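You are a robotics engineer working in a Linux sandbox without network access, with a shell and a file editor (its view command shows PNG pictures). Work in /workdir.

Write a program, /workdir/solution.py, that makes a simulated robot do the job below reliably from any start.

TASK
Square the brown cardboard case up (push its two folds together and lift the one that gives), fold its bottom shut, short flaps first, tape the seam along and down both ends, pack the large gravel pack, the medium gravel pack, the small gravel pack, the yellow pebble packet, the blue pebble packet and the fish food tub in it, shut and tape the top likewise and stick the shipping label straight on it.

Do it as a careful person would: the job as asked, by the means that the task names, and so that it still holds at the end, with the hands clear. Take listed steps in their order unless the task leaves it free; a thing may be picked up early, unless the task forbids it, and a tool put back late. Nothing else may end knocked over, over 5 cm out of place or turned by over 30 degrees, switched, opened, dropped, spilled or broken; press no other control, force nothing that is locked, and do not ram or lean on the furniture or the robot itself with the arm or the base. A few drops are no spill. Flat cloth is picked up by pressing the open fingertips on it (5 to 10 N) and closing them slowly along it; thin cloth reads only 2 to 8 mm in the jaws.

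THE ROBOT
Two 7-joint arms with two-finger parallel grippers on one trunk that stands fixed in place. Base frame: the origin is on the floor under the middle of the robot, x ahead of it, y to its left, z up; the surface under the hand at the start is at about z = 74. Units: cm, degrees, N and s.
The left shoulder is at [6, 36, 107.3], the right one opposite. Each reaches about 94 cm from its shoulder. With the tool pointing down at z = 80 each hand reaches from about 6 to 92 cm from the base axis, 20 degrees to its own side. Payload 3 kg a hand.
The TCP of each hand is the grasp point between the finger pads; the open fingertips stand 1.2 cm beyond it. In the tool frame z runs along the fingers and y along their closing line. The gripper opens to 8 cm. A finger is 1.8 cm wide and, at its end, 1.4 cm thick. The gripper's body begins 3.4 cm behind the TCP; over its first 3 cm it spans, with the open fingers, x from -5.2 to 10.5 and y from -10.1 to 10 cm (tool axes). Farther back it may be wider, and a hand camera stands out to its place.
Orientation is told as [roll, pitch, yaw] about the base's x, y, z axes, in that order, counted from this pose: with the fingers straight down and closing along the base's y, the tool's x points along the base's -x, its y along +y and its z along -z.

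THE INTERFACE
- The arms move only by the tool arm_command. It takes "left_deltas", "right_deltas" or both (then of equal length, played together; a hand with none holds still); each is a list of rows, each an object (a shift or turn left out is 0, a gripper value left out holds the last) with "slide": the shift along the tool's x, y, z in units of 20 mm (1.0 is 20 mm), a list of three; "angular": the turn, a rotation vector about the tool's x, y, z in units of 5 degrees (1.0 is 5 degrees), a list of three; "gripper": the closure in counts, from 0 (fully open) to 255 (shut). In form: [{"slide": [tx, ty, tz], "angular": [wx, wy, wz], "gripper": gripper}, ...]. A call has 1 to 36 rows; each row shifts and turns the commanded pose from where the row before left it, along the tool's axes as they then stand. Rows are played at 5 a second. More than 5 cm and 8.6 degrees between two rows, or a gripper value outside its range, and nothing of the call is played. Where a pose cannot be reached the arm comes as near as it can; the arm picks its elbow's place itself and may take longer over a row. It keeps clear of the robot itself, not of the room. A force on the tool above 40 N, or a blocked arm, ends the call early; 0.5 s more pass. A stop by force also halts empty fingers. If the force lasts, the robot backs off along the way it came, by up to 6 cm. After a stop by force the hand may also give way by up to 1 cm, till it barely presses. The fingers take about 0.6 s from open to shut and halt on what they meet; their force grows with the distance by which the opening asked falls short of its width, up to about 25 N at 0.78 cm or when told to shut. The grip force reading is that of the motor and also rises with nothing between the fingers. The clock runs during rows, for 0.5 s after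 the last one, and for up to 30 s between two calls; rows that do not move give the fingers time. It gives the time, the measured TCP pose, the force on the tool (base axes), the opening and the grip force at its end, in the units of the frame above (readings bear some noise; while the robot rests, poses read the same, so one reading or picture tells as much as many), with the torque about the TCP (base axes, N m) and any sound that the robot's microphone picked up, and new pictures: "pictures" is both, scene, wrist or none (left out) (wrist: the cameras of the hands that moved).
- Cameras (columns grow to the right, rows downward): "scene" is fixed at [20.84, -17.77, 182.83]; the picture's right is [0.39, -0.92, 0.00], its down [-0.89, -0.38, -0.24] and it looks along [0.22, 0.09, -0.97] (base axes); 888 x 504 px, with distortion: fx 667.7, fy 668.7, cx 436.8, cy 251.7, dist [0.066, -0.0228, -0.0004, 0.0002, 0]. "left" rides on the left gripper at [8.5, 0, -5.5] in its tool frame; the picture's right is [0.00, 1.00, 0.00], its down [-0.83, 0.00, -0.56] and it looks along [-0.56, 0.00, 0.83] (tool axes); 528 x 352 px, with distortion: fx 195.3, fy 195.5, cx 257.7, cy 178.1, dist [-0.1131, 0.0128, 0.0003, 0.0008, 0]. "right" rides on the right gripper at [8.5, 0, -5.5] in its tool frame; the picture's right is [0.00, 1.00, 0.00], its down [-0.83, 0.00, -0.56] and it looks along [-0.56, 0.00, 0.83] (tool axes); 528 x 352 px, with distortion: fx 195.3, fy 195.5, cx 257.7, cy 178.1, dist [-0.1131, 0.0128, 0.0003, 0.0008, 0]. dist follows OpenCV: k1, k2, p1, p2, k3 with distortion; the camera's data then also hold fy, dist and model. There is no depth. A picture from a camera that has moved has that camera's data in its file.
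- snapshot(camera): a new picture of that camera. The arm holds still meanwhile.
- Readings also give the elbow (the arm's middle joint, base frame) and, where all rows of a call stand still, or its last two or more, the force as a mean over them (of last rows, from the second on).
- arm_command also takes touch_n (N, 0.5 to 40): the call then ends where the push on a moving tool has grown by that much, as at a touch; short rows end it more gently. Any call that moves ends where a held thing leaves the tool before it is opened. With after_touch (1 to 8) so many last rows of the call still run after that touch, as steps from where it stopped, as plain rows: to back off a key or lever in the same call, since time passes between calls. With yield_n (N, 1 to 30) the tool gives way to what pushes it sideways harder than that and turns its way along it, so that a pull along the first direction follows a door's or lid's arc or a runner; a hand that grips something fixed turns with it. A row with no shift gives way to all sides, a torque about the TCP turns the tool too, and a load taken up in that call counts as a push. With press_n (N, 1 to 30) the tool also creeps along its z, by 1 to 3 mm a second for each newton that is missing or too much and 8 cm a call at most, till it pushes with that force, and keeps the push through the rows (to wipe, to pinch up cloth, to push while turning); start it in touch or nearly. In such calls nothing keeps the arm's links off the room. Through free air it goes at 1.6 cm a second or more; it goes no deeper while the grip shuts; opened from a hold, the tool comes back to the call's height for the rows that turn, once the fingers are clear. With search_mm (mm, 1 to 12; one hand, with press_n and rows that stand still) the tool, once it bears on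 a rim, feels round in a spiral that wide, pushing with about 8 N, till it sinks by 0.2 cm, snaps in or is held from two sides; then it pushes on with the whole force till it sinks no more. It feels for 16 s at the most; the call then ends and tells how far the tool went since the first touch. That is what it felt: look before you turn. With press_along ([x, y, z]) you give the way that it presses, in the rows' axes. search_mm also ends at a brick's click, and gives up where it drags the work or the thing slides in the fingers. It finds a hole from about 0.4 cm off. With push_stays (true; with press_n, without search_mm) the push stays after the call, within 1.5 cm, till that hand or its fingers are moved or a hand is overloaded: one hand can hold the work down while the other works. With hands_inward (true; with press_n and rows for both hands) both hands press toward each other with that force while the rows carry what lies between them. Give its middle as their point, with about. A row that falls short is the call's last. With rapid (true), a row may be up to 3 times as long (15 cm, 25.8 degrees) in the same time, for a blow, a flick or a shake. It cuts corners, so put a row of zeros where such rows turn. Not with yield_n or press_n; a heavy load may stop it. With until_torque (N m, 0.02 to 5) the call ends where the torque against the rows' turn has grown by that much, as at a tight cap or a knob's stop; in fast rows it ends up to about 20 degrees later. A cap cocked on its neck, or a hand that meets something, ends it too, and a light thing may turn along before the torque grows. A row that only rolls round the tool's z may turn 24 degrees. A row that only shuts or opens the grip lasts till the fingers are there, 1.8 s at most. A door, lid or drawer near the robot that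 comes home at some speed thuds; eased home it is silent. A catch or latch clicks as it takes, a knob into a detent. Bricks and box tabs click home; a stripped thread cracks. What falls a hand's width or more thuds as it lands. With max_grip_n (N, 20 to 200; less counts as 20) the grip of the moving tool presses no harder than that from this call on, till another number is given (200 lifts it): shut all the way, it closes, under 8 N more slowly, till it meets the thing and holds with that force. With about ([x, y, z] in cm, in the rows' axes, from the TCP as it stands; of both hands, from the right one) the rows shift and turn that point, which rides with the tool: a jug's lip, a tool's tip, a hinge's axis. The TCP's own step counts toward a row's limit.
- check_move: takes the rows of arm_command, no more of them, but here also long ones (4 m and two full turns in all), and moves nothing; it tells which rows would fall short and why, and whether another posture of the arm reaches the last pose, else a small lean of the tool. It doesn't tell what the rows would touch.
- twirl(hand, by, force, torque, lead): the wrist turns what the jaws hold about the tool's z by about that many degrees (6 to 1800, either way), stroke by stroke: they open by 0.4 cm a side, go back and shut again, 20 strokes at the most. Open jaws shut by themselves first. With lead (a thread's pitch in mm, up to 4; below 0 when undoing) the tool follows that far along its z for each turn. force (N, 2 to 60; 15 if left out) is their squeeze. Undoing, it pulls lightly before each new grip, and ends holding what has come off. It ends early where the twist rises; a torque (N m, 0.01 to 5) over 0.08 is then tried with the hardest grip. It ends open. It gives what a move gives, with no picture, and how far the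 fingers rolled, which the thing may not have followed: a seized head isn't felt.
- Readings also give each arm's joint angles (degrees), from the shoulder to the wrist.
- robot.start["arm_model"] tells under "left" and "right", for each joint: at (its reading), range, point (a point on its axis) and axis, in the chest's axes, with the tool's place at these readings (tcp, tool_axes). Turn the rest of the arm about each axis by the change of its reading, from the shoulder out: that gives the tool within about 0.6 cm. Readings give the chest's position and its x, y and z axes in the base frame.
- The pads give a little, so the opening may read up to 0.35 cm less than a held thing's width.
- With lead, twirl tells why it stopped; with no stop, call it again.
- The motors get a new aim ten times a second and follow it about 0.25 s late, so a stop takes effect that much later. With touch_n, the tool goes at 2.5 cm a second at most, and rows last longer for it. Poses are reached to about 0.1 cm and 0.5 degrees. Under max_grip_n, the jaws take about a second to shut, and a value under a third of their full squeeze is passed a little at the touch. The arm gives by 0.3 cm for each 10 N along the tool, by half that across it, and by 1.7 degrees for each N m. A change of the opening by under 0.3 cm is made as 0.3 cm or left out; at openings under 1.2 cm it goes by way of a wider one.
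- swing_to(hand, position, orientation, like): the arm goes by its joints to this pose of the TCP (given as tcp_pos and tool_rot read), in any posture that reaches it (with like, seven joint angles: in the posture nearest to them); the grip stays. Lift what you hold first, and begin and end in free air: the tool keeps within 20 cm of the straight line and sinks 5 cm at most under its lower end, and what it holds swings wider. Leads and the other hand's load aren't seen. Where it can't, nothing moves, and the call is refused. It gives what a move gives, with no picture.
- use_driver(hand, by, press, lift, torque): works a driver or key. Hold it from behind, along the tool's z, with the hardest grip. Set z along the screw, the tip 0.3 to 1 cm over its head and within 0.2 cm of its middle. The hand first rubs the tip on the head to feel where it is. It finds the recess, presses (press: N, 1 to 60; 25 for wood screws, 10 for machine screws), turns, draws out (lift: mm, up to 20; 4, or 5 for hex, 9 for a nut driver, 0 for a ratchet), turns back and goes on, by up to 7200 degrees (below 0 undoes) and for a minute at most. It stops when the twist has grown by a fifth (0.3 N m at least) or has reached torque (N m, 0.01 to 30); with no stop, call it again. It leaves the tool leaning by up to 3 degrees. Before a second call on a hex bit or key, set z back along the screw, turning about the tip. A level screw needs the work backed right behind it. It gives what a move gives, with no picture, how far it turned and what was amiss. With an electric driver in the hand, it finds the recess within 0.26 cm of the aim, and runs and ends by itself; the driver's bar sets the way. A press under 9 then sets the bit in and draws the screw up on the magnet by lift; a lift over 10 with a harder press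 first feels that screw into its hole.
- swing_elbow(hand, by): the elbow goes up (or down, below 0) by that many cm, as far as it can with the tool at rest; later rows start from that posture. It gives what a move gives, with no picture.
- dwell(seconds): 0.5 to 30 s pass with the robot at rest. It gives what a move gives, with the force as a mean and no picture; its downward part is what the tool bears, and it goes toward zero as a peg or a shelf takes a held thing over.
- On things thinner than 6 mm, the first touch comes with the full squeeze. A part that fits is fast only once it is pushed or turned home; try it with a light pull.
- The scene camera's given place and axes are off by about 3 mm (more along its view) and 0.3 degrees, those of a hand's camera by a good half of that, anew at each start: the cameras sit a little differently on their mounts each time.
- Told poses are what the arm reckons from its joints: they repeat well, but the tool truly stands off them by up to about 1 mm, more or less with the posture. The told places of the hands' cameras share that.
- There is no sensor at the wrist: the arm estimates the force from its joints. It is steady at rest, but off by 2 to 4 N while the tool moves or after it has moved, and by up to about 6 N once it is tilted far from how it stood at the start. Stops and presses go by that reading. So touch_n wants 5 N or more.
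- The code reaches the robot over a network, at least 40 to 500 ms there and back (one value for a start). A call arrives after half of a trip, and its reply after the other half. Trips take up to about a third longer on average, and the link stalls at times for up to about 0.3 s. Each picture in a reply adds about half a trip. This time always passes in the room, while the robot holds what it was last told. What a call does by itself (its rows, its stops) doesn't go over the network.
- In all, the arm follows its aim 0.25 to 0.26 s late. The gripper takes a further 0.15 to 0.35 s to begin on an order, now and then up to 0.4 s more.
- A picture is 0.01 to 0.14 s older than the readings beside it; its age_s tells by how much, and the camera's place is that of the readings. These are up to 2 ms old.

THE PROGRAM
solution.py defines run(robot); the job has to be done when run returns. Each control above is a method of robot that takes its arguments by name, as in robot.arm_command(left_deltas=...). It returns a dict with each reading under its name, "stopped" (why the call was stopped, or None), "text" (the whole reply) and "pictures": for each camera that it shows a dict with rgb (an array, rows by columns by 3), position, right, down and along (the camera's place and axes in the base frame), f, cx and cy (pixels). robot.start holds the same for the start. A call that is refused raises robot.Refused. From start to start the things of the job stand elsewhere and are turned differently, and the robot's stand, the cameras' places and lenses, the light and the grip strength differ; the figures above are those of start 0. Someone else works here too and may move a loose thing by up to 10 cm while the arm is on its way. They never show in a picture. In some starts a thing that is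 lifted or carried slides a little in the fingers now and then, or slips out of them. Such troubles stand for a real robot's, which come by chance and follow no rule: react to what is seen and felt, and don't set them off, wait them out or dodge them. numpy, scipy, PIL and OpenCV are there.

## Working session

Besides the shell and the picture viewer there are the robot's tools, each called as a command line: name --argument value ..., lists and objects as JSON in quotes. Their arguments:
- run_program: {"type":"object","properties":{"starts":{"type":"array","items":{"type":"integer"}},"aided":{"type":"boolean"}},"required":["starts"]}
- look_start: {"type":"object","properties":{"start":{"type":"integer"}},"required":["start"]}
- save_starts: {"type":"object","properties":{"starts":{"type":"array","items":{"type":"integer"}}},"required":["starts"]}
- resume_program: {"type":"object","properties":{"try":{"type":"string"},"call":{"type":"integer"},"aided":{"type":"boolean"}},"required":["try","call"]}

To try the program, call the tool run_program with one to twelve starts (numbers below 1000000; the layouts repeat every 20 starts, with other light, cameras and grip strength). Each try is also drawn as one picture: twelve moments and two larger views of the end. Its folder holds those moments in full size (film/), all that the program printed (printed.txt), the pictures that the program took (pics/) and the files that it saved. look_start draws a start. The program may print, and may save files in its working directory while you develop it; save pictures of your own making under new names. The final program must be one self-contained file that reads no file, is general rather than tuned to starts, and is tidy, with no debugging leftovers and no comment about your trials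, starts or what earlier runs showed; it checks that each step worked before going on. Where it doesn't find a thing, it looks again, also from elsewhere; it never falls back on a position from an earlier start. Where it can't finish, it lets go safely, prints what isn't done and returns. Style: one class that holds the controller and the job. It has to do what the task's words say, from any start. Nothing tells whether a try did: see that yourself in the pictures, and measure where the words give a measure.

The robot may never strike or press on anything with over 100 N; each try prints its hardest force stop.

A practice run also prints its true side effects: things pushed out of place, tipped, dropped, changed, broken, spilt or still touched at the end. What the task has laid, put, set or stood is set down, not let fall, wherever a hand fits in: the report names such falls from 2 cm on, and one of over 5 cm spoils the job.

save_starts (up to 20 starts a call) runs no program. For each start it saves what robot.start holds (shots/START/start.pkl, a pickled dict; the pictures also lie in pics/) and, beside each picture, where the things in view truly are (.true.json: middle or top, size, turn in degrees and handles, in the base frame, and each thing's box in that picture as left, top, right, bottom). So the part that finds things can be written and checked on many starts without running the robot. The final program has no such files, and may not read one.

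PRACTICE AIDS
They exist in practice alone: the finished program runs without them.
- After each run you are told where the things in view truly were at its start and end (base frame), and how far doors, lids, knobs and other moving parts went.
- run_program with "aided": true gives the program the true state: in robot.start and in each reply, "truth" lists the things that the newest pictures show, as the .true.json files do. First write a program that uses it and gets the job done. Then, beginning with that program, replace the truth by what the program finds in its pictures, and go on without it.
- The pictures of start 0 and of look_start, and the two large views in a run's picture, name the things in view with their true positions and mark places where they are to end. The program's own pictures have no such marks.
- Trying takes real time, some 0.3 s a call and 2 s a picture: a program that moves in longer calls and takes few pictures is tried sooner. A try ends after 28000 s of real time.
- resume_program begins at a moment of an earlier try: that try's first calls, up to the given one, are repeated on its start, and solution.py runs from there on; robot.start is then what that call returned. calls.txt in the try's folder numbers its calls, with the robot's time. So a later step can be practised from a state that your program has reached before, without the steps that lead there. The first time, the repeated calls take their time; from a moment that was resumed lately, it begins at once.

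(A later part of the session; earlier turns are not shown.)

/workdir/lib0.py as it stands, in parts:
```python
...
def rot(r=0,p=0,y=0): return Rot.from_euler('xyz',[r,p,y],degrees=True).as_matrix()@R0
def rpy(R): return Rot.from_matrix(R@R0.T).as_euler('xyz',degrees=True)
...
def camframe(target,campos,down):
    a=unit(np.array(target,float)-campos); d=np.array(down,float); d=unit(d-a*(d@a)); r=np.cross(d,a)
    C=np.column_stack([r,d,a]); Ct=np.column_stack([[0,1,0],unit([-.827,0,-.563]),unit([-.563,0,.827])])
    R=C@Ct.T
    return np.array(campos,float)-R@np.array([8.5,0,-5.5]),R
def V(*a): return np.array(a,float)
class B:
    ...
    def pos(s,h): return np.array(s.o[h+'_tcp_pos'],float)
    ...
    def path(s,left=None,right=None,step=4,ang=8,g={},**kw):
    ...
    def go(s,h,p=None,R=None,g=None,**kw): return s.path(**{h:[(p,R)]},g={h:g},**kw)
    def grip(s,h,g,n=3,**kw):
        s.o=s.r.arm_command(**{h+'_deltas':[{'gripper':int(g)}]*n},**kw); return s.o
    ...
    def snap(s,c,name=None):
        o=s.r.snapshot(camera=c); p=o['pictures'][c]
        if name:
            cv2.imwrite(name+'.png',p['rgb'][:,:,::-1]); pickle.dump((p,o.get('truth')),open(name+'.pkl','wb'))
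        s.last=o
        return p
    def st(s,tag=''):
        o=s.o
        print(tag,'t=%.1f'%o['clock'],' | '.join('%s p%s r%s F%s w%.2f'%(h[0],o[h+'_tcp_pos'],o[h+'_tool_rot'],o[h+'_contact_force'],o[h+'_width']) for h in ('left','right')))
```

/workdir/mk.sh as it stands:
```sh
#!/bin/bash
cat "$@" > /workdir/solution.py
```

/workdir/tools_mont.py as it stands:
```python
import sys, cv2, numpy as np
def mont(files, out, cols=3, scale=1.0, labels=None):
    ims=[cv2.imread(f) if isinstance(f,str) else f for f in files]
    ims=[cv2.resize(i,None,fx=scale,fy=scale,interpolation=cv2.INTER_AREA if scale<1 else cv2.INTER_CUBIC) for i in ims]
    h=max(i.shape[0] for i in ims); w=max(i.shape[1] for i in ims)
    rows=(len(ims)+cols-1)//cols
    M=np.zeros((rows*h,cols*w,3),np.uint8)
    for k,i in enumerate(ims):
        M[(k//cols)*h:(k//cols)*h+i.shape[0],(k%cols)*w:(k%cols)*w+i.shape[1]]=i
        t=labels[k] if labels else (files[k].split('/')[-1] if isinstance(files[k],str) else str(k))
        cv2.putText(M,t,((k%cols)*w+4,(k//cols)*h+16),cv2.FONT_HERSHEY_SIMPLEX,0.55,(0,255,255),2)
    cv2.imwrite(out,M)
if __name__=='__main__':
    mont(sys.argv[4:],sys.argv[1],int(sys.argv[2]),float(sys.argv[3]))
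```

View /workdir/tmp/a.png

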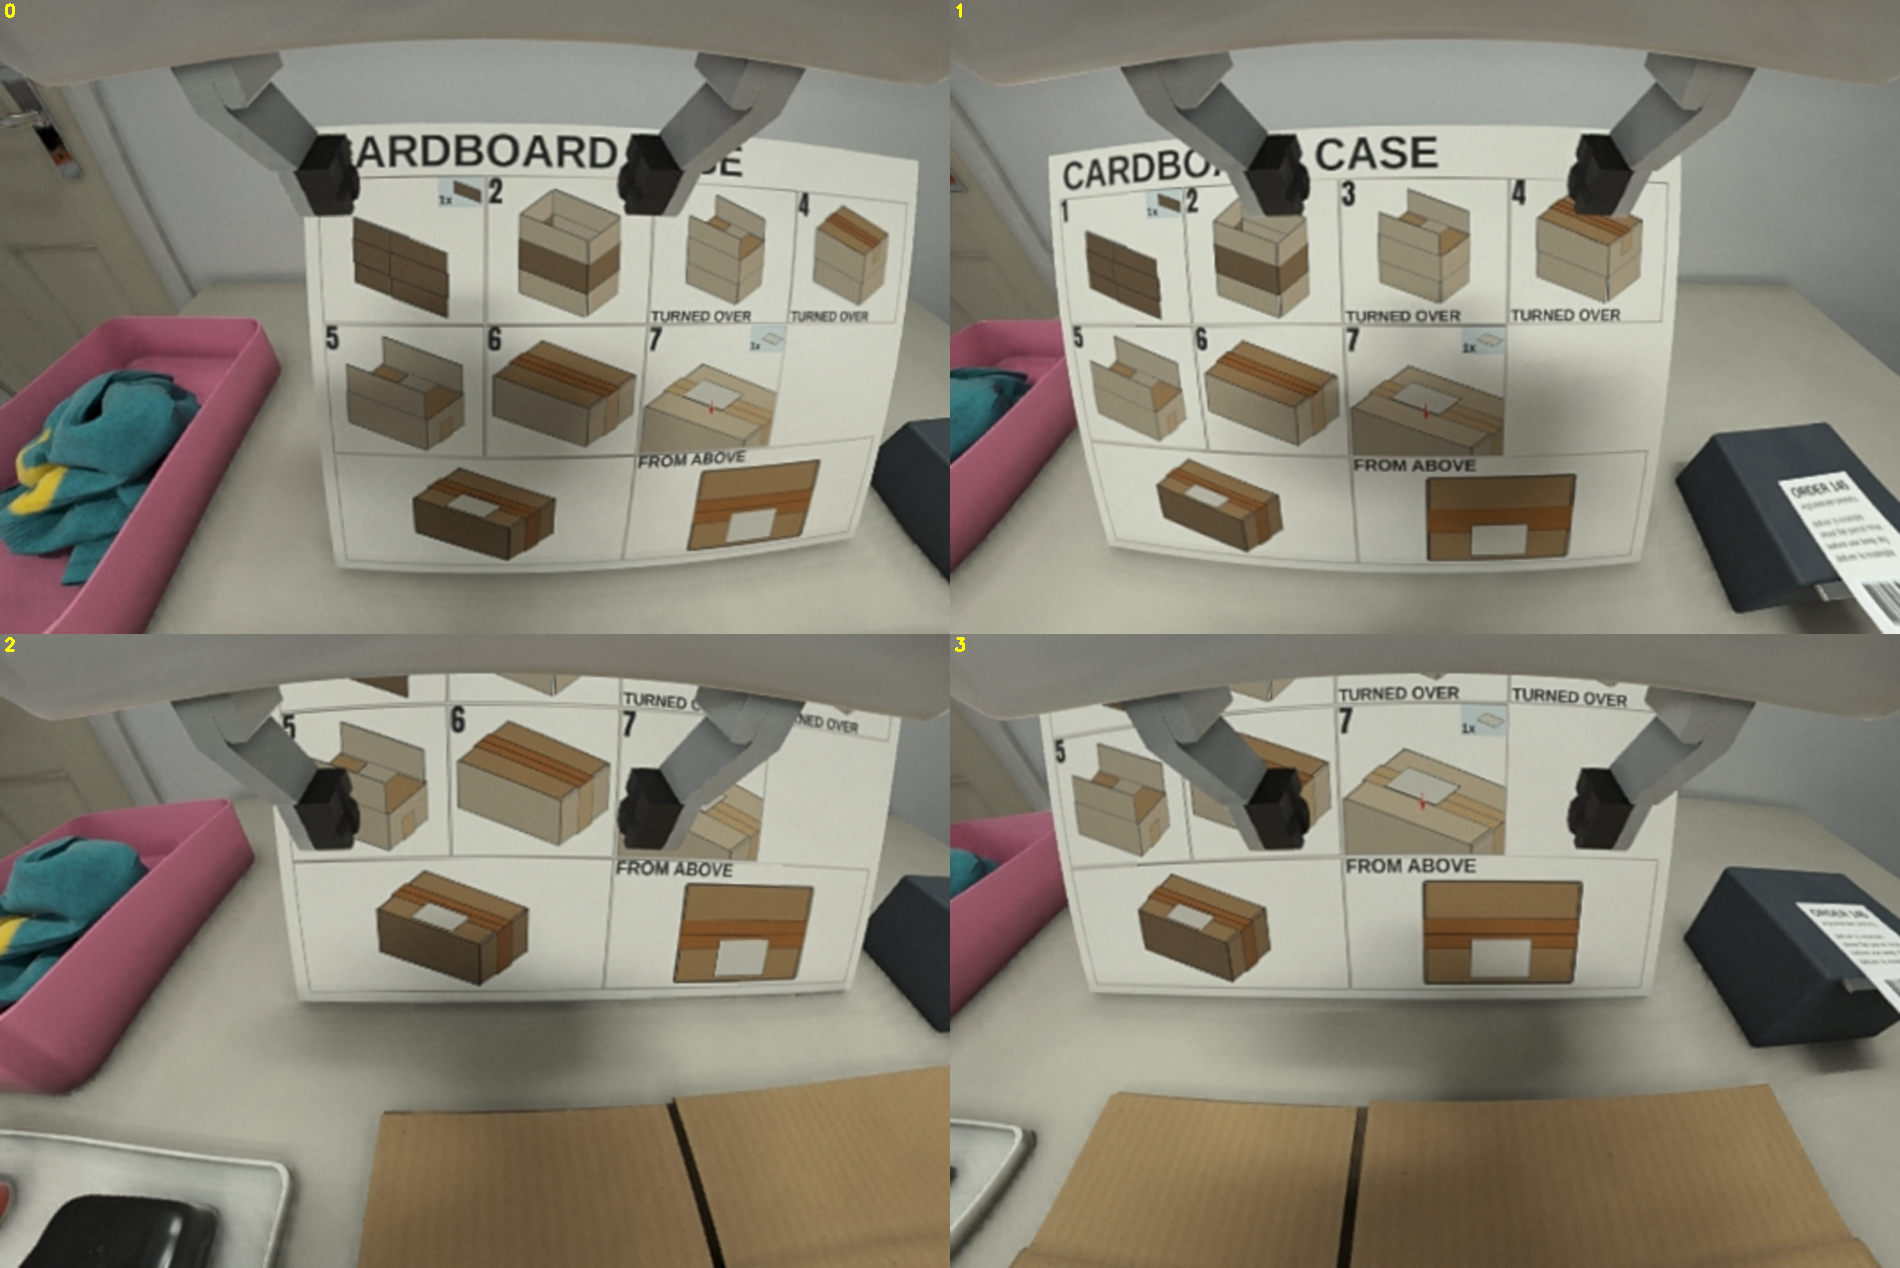

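View /workdir/tmp/b.png

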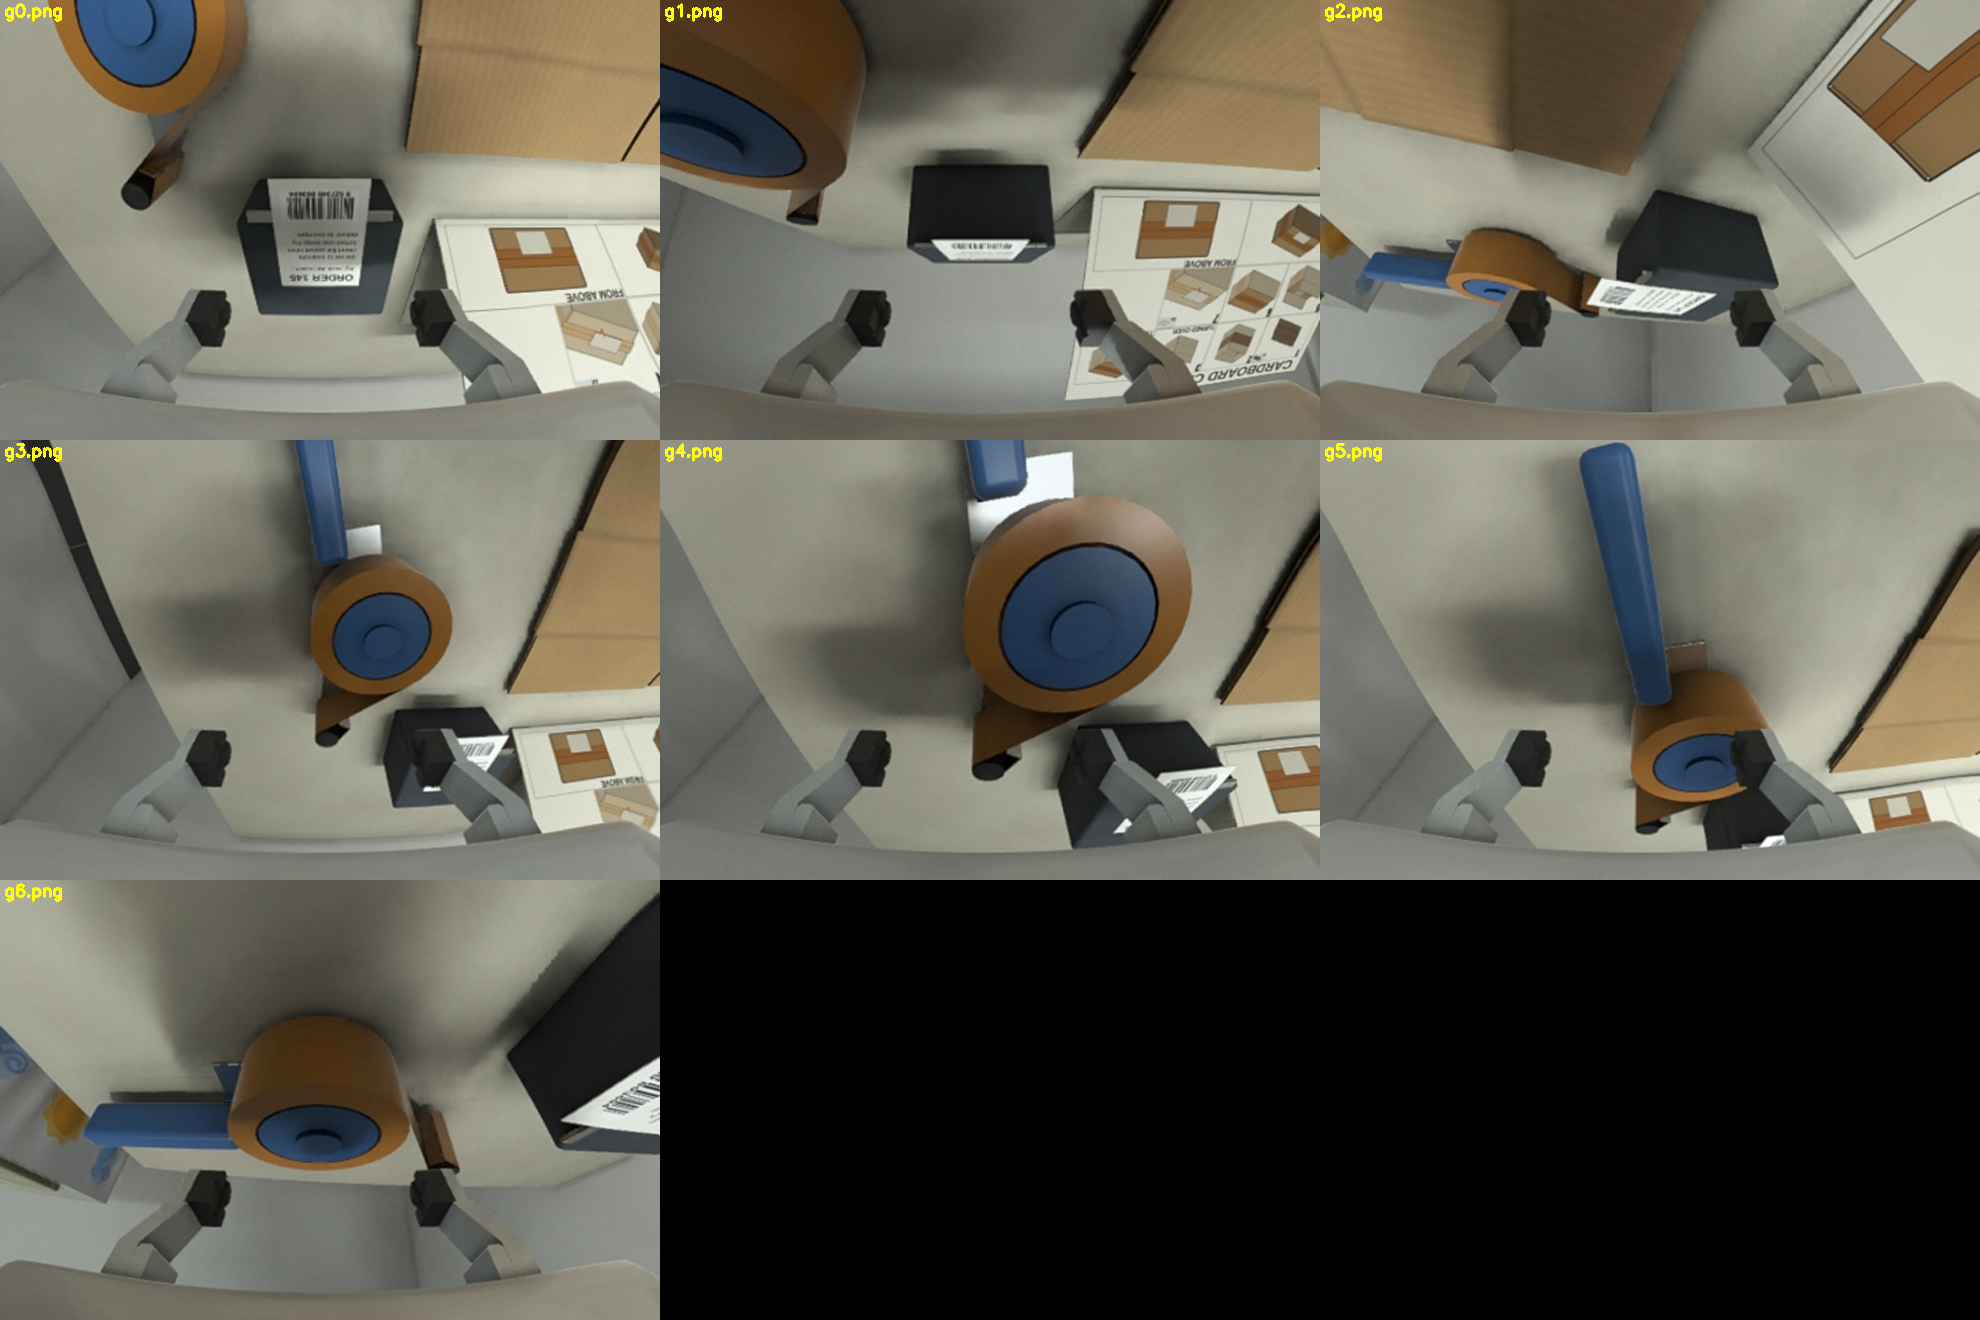

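```bash
cd /workdir; python3 -c "
import pickle
for n in ['g3','g0','sc']:
    p,t=pickle.load(open('runs/002_start0/%s.pkl'%n,'rb'))
    for x in t:
        if 'gun' in x['name'] or 'label' in x['name'] or 'tape' in x['name'] or (n=='sc' and 'case' in x['name']): print(n,x)
"; cat runs/002_start0/calls.txt | head -20
```

```text
g3 {'name': 'shipping label', 'centre': [66.5, -55.0, 81.5], 'size': [6.4, 9.6, 0.0], 'yaw': -90.0, 'tilt': 0, 'foot_top_z': [81.4, 81.6]}
g3 {'name': 'blue tape gun', 'centre': [49.0, -67.0, 76.9], 'size': [30.7, 12.5, 5.8], 'yaw': 10.0, 'tilt': 0, 'foot_top_z': [74.0, 79.8], 'handles': [[40.1, -70.3, 76.9]]}
g3 {'name': 'label feeder', 'centre': [70.0, -55.0, 77.7], 'size': [12.0, 11.8, 7.5], 'yaw': -90.0, 'tilt': 0, 'foot_top_z': [74.0, 81.5]}
g0 {'name': 'shipping label', 'centre': [66.5, -55.0, 81.5], 'size': [6.4, 9.6, 0.0], 'yaw': -90.0, 'tilt': 0, 'foot_top_z': [81.4, 81.6]}
g0 {'name': 'label feeder', 'centre': [70.0, -55.0, 77.7], 'size': [12.0, 11.8, 7.5], 'yaw': -90.0, 'tilt': 0, 'foot_top_z': [74.0, 81.5]}
g0 {'name': 'blue tape gun', 'centre': [49.0, -67.0, 76.9], 'size': [30.7, 12.5, 5.8], 'yaw': 10.0, 'tilt': 0, 'foot_top_z': [74.0, 79.8], 'handles': [[40.1, -70.3, 76.9]]}
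sc {'name': 'brown cardboard case inside', 'top': [44.5, -20.0, 82.3], 'size': [22.8, 14.8], 'yaw': -90.0}
sc {'name': 'shipping label', 'centre': [66.5, -55.0, 81.5], 'size': [6.4, 9.6, 0.0], 'yaw': -90.0, 'tilt': 0, 'foot_top_z': [81.4, 81.6]}
sc {'name': 'blue tape gun', 'centre': [49.0, -67.0, 76.9], 'size': [30.7, 12.5, 5.8], 'yaw': 10.0, 'tilt': 0, 'foot_top_z': [74.0, 79.8], 'handles': [[40.1, -70.3, 76.9]]}
sc {'name': 'label feeder', 'centre': [70.0, -55.0, 77.7], 'size': [12.0, 11.8, 7.5], 'yaw': -90.0, 'tilt': 0, 'foot_top_z': [74.0, 81.5]}
sc {'name': 'brown cardboard case back wall', 'centre': [49.0, -36.0, 75.0], 'moves': 'turns', 'axis': [-1.0, 0.0, 0.0], 'pivot': [49.0, -48.0, 74.9], 'now': 178.0, 'shut_open': [90.0, 0.0]}
sc {'name': 'brown cardboard case back bottom flap', 'centre': [40.0, -36.0, 75.0], 'handles': [[36.7, -39.9, 75.0]], 'moves': 'turns', 'axis': [0.0, -1.0, 0.0], 'pivot': [44.0, -36.0, 75.0], 'now': 0.0, 'shut_open': [90.0, 0.0]}
sc {'name': 'brown cardboard case back top flap', 'centre': [58.0, -36.0, 75.0], 'handles': [[61.3, -36.0, 75.0]], 'moves': 'turns', 'axis': [0.0, 1.0, 0.0], 'pivot': [54.0, -36.0, 75.0], 'now': 0.0, 'shut_open': [90.0, 0.0]}
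1 1.8 s arm_command
2 3.6 s arm_command
3 3.7 s snapshot
4 5.0 s arm_command
5 5.1 s snapshot
6 6.5 s arm_command
7 6.7 s snapshot
8 8.3 s arm_command
9 8.4 s snapshot
10 9.9 s arm_command
11 10.0 s snapshot
12 11.8 s arm_command
13 12.8 s arm_command
14 14.6 s arm_command
15 15.6 s arm_command
16 15.7 s snapshot
17 16.8 s arm_command
18 18.7 s arm_command
19 19.9 s arm_command
20 20.0 s snapshot
```

View /workdir/runs/002_start0/film.png

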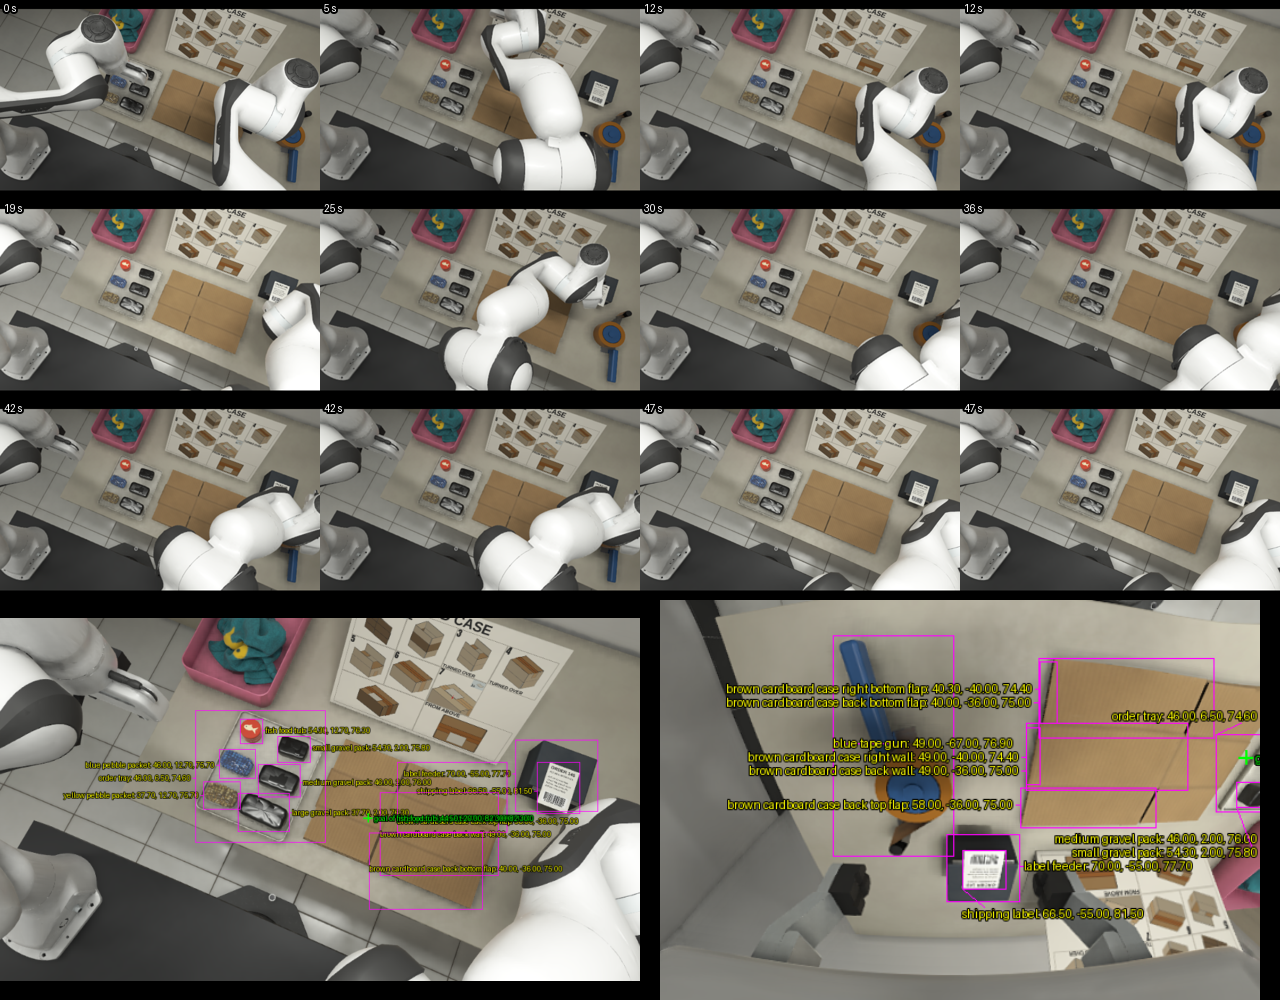

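```bash
cd /workdir; cat > e2.py <<'E'
def look(b,h,t,c,down,name):
    p,R=camframe(t,V(*c),V(*down)); b.go(h,p,R); b.snap(h,name)
def run(robot):
    b=B(robot)
    b.path(left=[(V(40,25,110),rot())],right=[(V(40.1,-70.3,90),rot(0,0,10))])
    b.go('right',V(40.1,-70.3,76.9),step=2); b.st(); b.snap('right','a0')
    b.grip('right',255,5); b.st(); b.snap('right','a1'); print(b.o['text'])
    b.go('right',V(40.1,-70.3,95),step=2); b.st(); b.snap('right','a2'); print(b.o['text'])
    b.go('right',V(40,-25,100),rot(0,0,90),step=3); b.st(); b.snap('right','a3'); print([t for t in b.last['truth'] if 'gun' in t['name']])
    # roller is near (40,-1,100)
    t=V(40,-2,100)
    b.go('left',V(45,12,112),rot(0,0,-90))
    for i,(c,d) in enumerate([((40,0,116),(0,-1,0)),((40,10,108),(0,-1,1)),((40,12,100),(0,0,1)),((33,8,100),(0,0,1)),((28,0,101),(0,0,1))]):
        if i==0: c=(40,4,119)
        p,R=camframe(t+V(0,0,-3),V(*c),V(*d)); print(p,rpy(R))
        b.go('left',p-R[:,2]*2,R); b.st(); b.snap('left','b%d'%i)
    b.go('left',V(30,15,110),rot(0,0,-90))
    b.go('left',V(48,15,110),rot(0,-30,-90))
    for i,(c,d) in enumerate([((49,8,101),(0,0,1)),((54,0,101),(0,0,1))]):
        p,R=camframe(t+V(0,0,-3),V(*c),V(*d)); print(p,rpy(R))
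        b.go('left',p-R[:,2]*2,R); b.st(); b.snap('left','c%d'%i)
    b.snap('scene','sc')
E
./mk.sh lib0.py e2.py
cat > show.py <<'E'
import sys,glob,os
from tools_mont import *
# usage: show.py pattern[,pattern] cols scale [run]
runs=sorted(glob.glob('runs/*'),key=lambda r:int(os.path.basename(r).split('_')[0]))
run=sys.argv[4] if len(sys.argv)>4 else runs[-1]
f=[]
for p in sys.argv[1].split(','): f+=sorted(glob.glob(run+'/'+p+'.png'))
print(run,len(f))
mont(f,'tmp/a.png',int(sys.argv[2]),float(sys.argv[3]))
E
```

```text
(no output)
```

run_program --starts '[0]' --aided true

```text
start 0: the program ran to its end; ended at 35 s after 27 calls; force stops 0; side effects: tape gun is still touched; picture: runs/003_start0/film.png
truly, at the start (base frame, cm): large gravel pack middle [37.7, 2.0, 76.3], turned -92.0 degrees; brown cardboard case inside top [44.5, -20.0, 82.3], turned -90.0 degrees; medium gravel pack middle [46.0, 2.0, 76.0], turned -89.0 degrees; small gravel pack middle [54.3, 2.0, 75.8], turned -86.0 degrees; yellow pebble packet middle [37.7, 12.7, 75.7], turned -88.0 degrees; blue pebble packet middle [46.0, 12.7, 75.7], turned -93.0 degrees; fish food tub middle [54.3, 12.7, 76.3], turned -90.0 degrees; shipping label middle [66.5, -55.0, 81.5], turned -90.0 degrees; brown cardboard case back wall middle [49.0, -36.0, 75.0], turned to 178.0 degrees (shut 90.0, open 0.0); brown cardboard case back bottom flap middle [40.0, -36.0, 75.0], turned to 0.0 degrees (shut 90.0, open 0.0); brown cardboard case back top flap middle [58.0, -36.0, 75.0], turned to 0.0 degrees (shut 90.0, open 0.0); order tray middle [46.0, 6.5, 74.6], turned -90.0 degrees; brown cardboard case front bottom flap middle [40.0, -20.0, 74.1], turned to 0.0 degrees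 (shut 90.0, open 0.0); brown cardboard case front top flap middle [58.0, -20.0, 74.1], turned to 0.0 degrees (shut 90.0, open 0.0); brown cardboard case left bottom flap middle [40.3, -16.0, 74.8], turned to 0.0 degrees (shut 90.0, open 0.0); brown cardboard case left wall middle [49.0, -16.0, 74.8], turned to 2.0 degrees (shut 90.0, open 0.0)
truly, at the end (base frame, cm): large gravel pack middle [37.7, 2.0, 76.3], turned -92.0 degrees; brown cardboard case inside top [44.5, -20.0, 82.3], turned -90.0 degrees; medium gravel pack middle [46.0, 2.0, 76.0], turned -89.0 degrees; small gravel pack middle [54.3, 2.0, 75.8], turned -86.0 degrees; yellow pebble packet middle [37.7, 12.7, 75.7], turned -88.0 degrees; blue pebble packet middle [46.0, 12.7, 75.7], turned -93.0 degrees; fish food tub middle [54.3, 12.7, 76.3], turned -90.0 degrees; shipping label middle [66.5, -55.0, 81.5], turned -90.0 degrees; blue tape gun middle [38.4, -17.9, 93.4], turned 90.0 degrees; brown cardboard case front bottom flap middle [40.0, -20.0, 74.1], turned to 0.0 degrees (shut 90.0, open 0.0); brown cardboard case left bottom flap middle [40.3, -16.0, 74.8], turned to 0.0 degrees (shut 90.0, open 0.0); brown cardboard case back bottom flap middle [40.0, -36.0, 75.0], turned to 0.0 degrees (shut 90.0, open 0.0); brown cardboard case left wall middle [49.0, -16.0, 74.8], turned to 2.0 degrees (shut 90.0, open 0.0); brown cardboard case back wall middle [49.0, -36.0, 75.0], turned to 178.0 degrees (shut 90.0, open 0.0); order tray middle [46.0, 6.5, 74.6], turned -90.0 degrees; brown cardboard case front top flap middle [58.0, -20.0, 74.1], turned to 0.0 degrees (shut 90.0, open 0.0)
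truly, parts that move: brown cardboard case back wall turns from 90 (shut) to 0 (open) degrees: 178 at the start, 178 to 178 on the way, 178 at the end; brown cardboard case back bottom flap turns from 90 (shut) to 0 (open) degrees: 0 at the start, 0 to 0 on the way, 0 at the end; brown cardboard case back top flap turns from 90 (shut) to 0 (open) degrees: 0 at the start, 0 to 0 on the way, 0 at the end; brown cardboard case front bottom flap turns from 90 (shut) to 0 (open) degrees: 0 at the start, 0 to 0 on the way, 0 at the end; brown cardboard case front top flap turns from 90 (shut) to 0 (open) degrees: 0 at the start, 0 to 0 on the way, 0 at the end; brown cardboard case left bottom flap turns from 90 (shut) to 0 (open) degrees: 0 at the start, 0 to 0 on the way, 0 at the end; brown cardboard case left wall turns from 90 (shut) to 0 (open) degrees: 2 at the start, 2 to 2 on the way, 2 at the end; brown cardboard case right bottom flap turns from 90 (shut) to 0 (open) degrees: -0 at the start, -0 to -0 on the way, -0 at the end
, 67.6, 21.6]
left_elbow: [-4.31, 41.91, 137.68]
right_tcp_pos: [40.07, -70.36, 95.07]
right_tool_rot: [-0.1, 0.4, 10.1]
right_contact_force: [0.6, 0.4, -4.4]
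right_torque: [-0.23, 0.4, 0.02]
right_width: 2.2
right_grip_force: 25.1
right_joint angles: [-18.5, -0.7, -26.7, 138.9, -1.0, 41.9, -54.5]
right_elbow: [11.5, -41.69, 139.0]
right joints allow a turn about the tool's z of: [170.0, -150.0]
chest position: [0.01, 0.0, 107.29]
chest axes: [[1.0, 0.0, -0.0001], [0.0, 1.0, 0.0001], [0.0001, -0.0001, 1.0]]
 t=14.6 l p[40.01, 24.98, 109.97] r[0.0, 0.0, 0.0] F[-0.9, -0.4, 0.2] w8.02 | r p[40.01, -24.95, 100.18] r[-1.0, 0.0, 90.1] F[0.4, -1.0, -3.0] w2.20
[{'name': 'blue tape gun', 'centre': [38.4, -17.9, 93.4], 'size': [30.7, 12.5, 5.8], 'yaw': 89.0, 'tilt': 43, 'foot_top_z': [80.7, 106.0], 'handles': [[40.0, -24.8, 99.7]]}]
[ 40.          -2.24754945 111.03331149] [  0.          18.99089264 -90.        ]
 t=19.1 l p[39.92, -2.8, 112.98] r[0.1, 19.2, -90.2] F[1.2, -1.5, 1.5] w8.02 | r p[40.04, -24.99, 100.16] r[-0.8, -0.3, 90.0] F[0.9, -0.4, -3.6] w2.20
[ 40.           0.46605807 104.59354271] [  0.         -13.24354158 -90.        ]
 t=20.9 l p[40.07, 0.86, 106.5] r[0.2, -13.4, -90.1] F[-0.6, -0.7, 1.2] w8.02 | r p[40.08, -25.04, 100.12] r[-0.3, 0.0, 90.0] F[1.0, -0.4, -3.9] w2.20
[ 40.           2.0535793  101.88910436] [  0.         -43.65923158 -90.        ]
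 t=22.5 l p[39.91, 3.39, 103.38] r[0.2, -43.8, -89.8] F[-2.4, 0.4, 3.8] w8.02 | r p[40.02, -25.01, 100.19] r[-0.3, 0.0, 90.0] F[0.4, -0.1, -4.4] w2.20
[ 38.73373482  -0.19104975 101.59090823] [-6.36110936e-15 -4.19460987e+01 -5.50079798e+01]
 t=24.4 l p[37.95, 0.91, 103.05] r[-0.4, -41.6, -54.9] F[-1.6, 0.9, 1.4] w8.02 | r p[40.04, -25.01, 100.18] r[-0.3, 0.0, 90.0] F[0.7, -0.3, -4.6] w2.20
[ 37.95363543  -1.65893924 101.82040371] [-7.95138670e-16 -3.75532284e+01 -9.46232221e+00]
 t=26.7 l p[36.81, -1.45, 103.41] r[-0.2, -37.8, -9.2] F[-0.9, 1.0, 0.9] w8.02 | r p[40.04, -25.03, 100.16] r[-0.4, -0.5, 90.0] F[0.2, -0.6, -4.2] w2.20
[ 42.26802743   0.52003048 102.10932469] [   0.          -39.19584541 -131.9872125 ]
 t=33.1 l p[43.04, 1.38, 103.73] r[0.1, -38.9, -132.2] F[-3.0, -0.7, 3.6] w8.02 | r p[40.05, -24.99, 100.17] r[-0.4, -0.4, 90.0] F[0.4, -0.3, -4.1] w2.20
[ 44.05342073  -1.4209399  102.24357974] [   0.          -39.96081961 -171.86989765]
 t=34.9 l p[45.31, -1.13, 103.78] r[0.3, -40.3, -171.9] F[-1.2, -1.1, 2.4] w8.02 | r p[40.01, -24.99, 100.15] r[-0.4, -0.3, 90.0] F[0.2, 0.2, -3.8] w2.20
```

```bash
cd /workdir; python3 show.py 'a?,b?,c?' 4 0.95; cat runs/003*/printed.txt | grep -v "^left\|chest" | head -50
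```

```text
runs/003_start0 11
 t=4.8 l p[39.99, 25.02, 109.98] r[0.0, 0.0, 0.0] F[-0.9, -0.4, 0.9] w8.02 | r p[40.05, -70.25, 76.86] r[0.0, 0.1, 9.8] F[0.8, 0.2, 1.0] w8.02
 t=7.6 l p[40.0, 25.0, 109.97] r[0.0, 0.0, 0.0] F[-0.8, -0.5, 0.8] w8.02 | r p[40.06, -70.23, 76.85] r[0.0, 0.1, 10.1] F[-1.2, 1.5, 4.8] w2.20
clock: 7.6
right_tcp_pos: [40.06, -70.23, 76.85]
right_tool_rot: [0.0, 0.1, 10.1]
right_contact_force: [-1.2, 1.5, 4.8]
right_mean force: [0.5, 0.14, 1.1]
right_torque: [0.33, 0.11, 0.26]
right_width: 2.2
right_grip_force: 25.4
right_joint angles: [-26.6, 26.8, -14.8, 137.8, 22.4, 17.4, -71.5]
right_elbow: [24.2, -47.49, 131.88]
right joints allow a turn about the tool's z of: [220.0, -200.0]
 t=10.6 l p[40.01, 24.98, 109.97] r[0.0, 0.0, 0.0] F[-1.7, -0.5, 1.5] w8.02 | r p[40.07, -70.36, 95.07] r[-0.1, 0.4, 10.1] F[0.6, 0.4, -4.4] w2.20
clock: 10.6
right_tcp_pos: [40.07, -70.36, 95.07]
right_tool_rot: [-0.1, 0.4, 10.1]
right_contact_force: [0.6, 0.4, -4.4]
right_torque: [-0.23, 0.4, 0.02]
right_width: 2.2
right_grip_force: 25.1
right_joint angles: [-18.5, -0.7, -26.7, 138.9, -1.0, 41.9, -54.5]
right_elbow: [11.5, -41.69, 139.0]
right joints allow a turn about the tool's z of: [170.0, -150.0]
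 t=14.6 l p[40.01, 24.98, 109.97] r[0.0, 0.0, 0.0] F[-0.9, -0.4, 0.2] w8.02 | r p[40.01, -24.95, 100.18] r[-1.0, 0.0, 90.1] F[0.4, -1.0, -3.0] w2.20
[{'name': 'blue tape gun', 'centre': [38.4, -17.9, 93.4], 'size': [30.7, 12.5, 5.8], 'yaw': 89.0, 'tilt': 43, 'foot_top_z': [80.7, 106.0], 'handles': [[40.0, -24.8, 99.7]]}]
[ 40.          -2.24754945 111.03331149] [  0.          18.99089264 -90.        ]
 t=19.1 l p[39.92, -2.8, 112.98] r[0.1, 19.2, -90.2] F[1.2, -1.5, 1.5] w8.02 | r p[40.04, -24.99, 100.16] r[-0.8, -0.3, 90.0] F[0.9, -0.4, -3.6] w2.20
[ 40.           0.46605807 104.59354271] [  0.         -13.24354158 -90.        ]
 t=20.9 l p[40.07, 0.86, 106.5] r[0.2, -13.4, -90.1] F[-0.6, -0.7, 1.2] w8.02 | r p[40.08, -25.04, 100.12] r[-0.3, 0.0, 90.0] F[1.0, -0.4, -3.9] w2.20
[ 40.           2.0535793  101.88910436] [  0.         -43.65923158 -90.        ]
 t=22.5 l p[39.91, 3.39, 103.38] r[0.2, -43.8, -89.8] F[-2.4, 0.4, 3.8] w8.02 | r p[40.02, -25.01, 100.19] r[-0.3, 0.0, 90.0] F[0.4, -0.1, -4.4] w2.20
[ 38.73373482  -0.19104975 101.59090823] [-6.36110936e-15 -4.19460987e+01 -5.50079798e+01]
 t=24.4 l p[37.95, 0.91, 103.05] r[-0.4, -41.6, -54.9] F[-1.6, 0.9, 1.4] w8.02 | r p[40.04, -25.01, 100.18] r[-0.3, 0.0, 90.0] F[0.7, -0.3, -4.6] w2.20
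[ 37.95363543  -1.65893924 101.82040371] [-7.95138670e-16 -3.75532284e+01 -9.46232221e+00]
 t=26.7 l p[36.81, -1.45, 103.41] r[-0.2, -37.8, -9.2] F[-0.9, 1.0, 0.9] w8.02 | r p[40.04, -25.03, 100.16] r[-0.4, -0.5, 90.0] F[0.2, -0.6, -4.2] w2.20
[ 42.26802743   0.52003048 102.10932469] [   0.          -39.19584541 -131.9872125 ]
 t=33.1 l p[43.04, 1.38, 103.73] r[0.1, -38.9, -132.2] F[-3.0, -0.7, 3.6] w8.02 | r p[40.05, -24.99, 100.17] r[-0.4, -0.4, 90.0] F[0.4, -0.3, -4.1] w2.20
[ 44.05342073  -1.4209399  102.24357974] [   0.          -39.96081961 -171.86989765]
 t=34.9 l p[45.31, -1.13, 103.78] r[0.3, -40.3, -171.9] F[-1.2, -1.1, 2.4] w8.02 | r p[40.01, -24.99, 100.15] r[-0.4, -0.3, 90.0] F[0.2, 0.2, -3.8] w2.20
```

View /workdir/tmp/a.png

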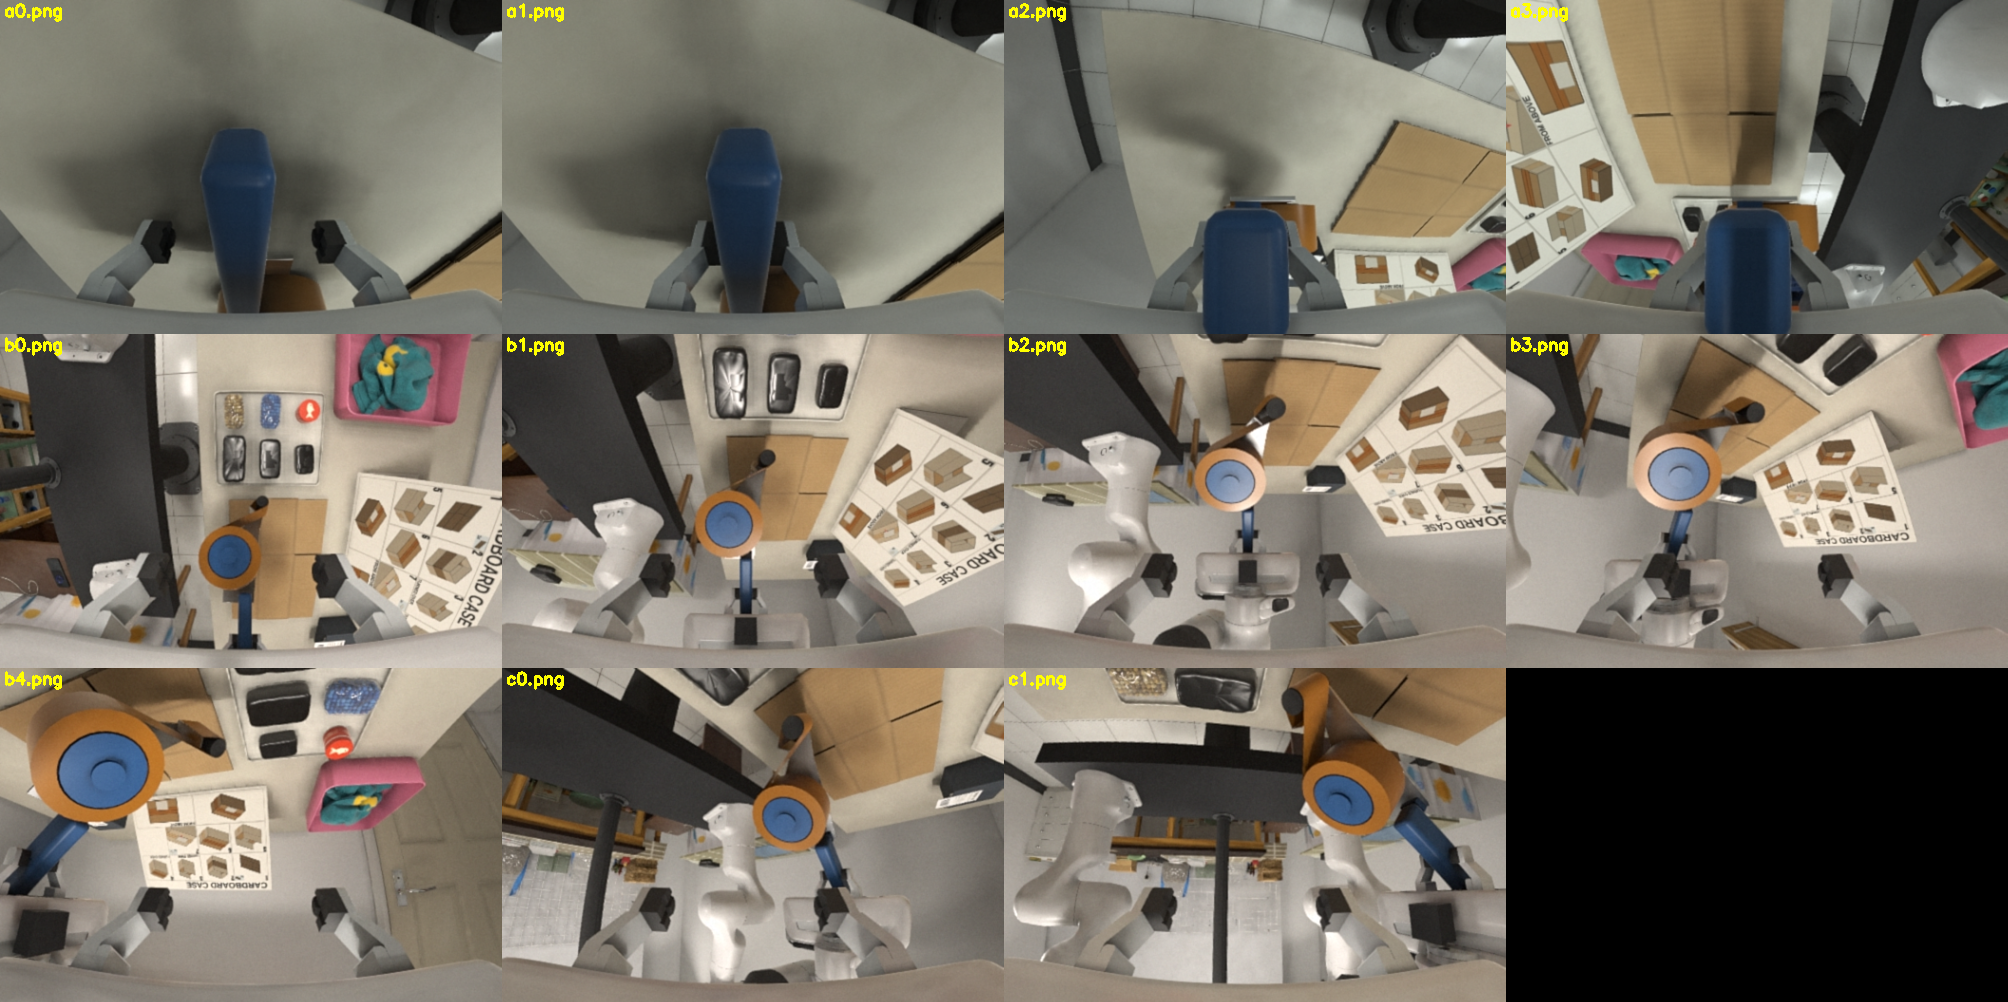

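```bash
cd /workdir; python3 - <<'E'
s=open('lib0.py').read()
s=s.replace("def V(*a)","""_log=open('log.txt','w')
def print(*a):
    import builtins; builtins.print(*a,file=_log,flush=True)
np.set_printoptions(precision=2,suppress=True,linewidth=200)
def V(*a)""")
open('lib0.py','w').write(s)
E
cat > e3.py <<'E'
def run(robot):
    b=B(robot)
    b.path(left=[(V(40,25,110),rot())],right=[(V(60,-68,95),rot(0,0,10))])
    def at(c,R,name):
        p=V(*c)-R@V(8.5,0,-5.5)
        b.go('right',V(*b.pos('right')[:2],95)); b.go('right',V(*p[:2],95),R); b.go('right',p,R,step=3); b.st(name); b.snap('right',name)
    at((62,-66,88),rot(0,25,0),'n0')
    at((62,-66,88),rot(0,0,-90),'n1')
    at((62,-76,88),rot(0,-15,90),'n2')
    at((62,-73,87),rot(0,-15,90),'n3')
    at((52,-78,88),rot(0,-15,90),'n4')
    at((70,-70,89),rot(0,-10,160),'n5')
    at((53,-66,100),rot(0,34,10),'n6')
    b.go('right',V(*b.pos('right')[:2],100)); b.go('right',V(45,-70,100),rot(0,0,10))
    # pick near the roll
    a=math.radians(10); h=V(40.1,-70.3,76.9)+4.5*V(math.cos(a),math.sin(a),0)
    b.go('right',h+V(0,0,8),rot(0,0,10)); b.go('right',h,step=2); b.grip('right',255,5); b.st(); b.snap('right','p0')
    b.go('right',h+V(0,0,20),step=1.5); b.st(); b.snap('right','p1'); print(b.o['right_torque'],[t for t in b.last['truth'] if 'gun' in t['name']])
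    b.go('right',V(40,-25,100),rot(0,0,90),step=3); b.st(); b.snap('right','p2'); print(b.o['right_torque'],[t for t in b.last['truth'] if 'gun' in t['name']])
    t=V(40,-7,100)
    b.go('left',V(45,12,112),rot(0,0,-90))
    for i,(c,d) in enumerate([((40,-1,112),(0,-1,0)),((40,3,101),(0,0,1)),((33,0,100),(0,0,1))]):
        p,R=camframe(t+V(0,0,-4),V(*c),V(*d))
        b.go('left',p-R[:,2]*2,R); b.st(); b.snap('left','q%d'%i)
    b.go('left',V(30,15,110),rot(0,0,-90))
    b.go('left',V(48,15,110),rot(0,-30,-90))
    for i,(c,d) in enumerate([((47,0,100),(0,0,1)),((51,-6,100),(0,0,1))]):
        p,R=camframe(t+V(0,0,-4),V(*c),V(*d))
        b.go('left',p-R[:,2]*2,R); b.st(); b.snap('left','r%d'%i)
    print([t for t in b.last['truth'] if 'gun' in t['name']])
E
./mk.sh lib0.py e3.py
cat > lg.sh <<'E'
#!/bin/bash
d=$(ls -d /workdir/runs/* | sort | tail -1); echo $d; cat $d/log.txt | tail -${1:-60} | cut -c1-${2:-260}; tail -5 $d/printed.txt 2>/dev/null
E
chmod +x lg.sh
```

```text
(no output)
```

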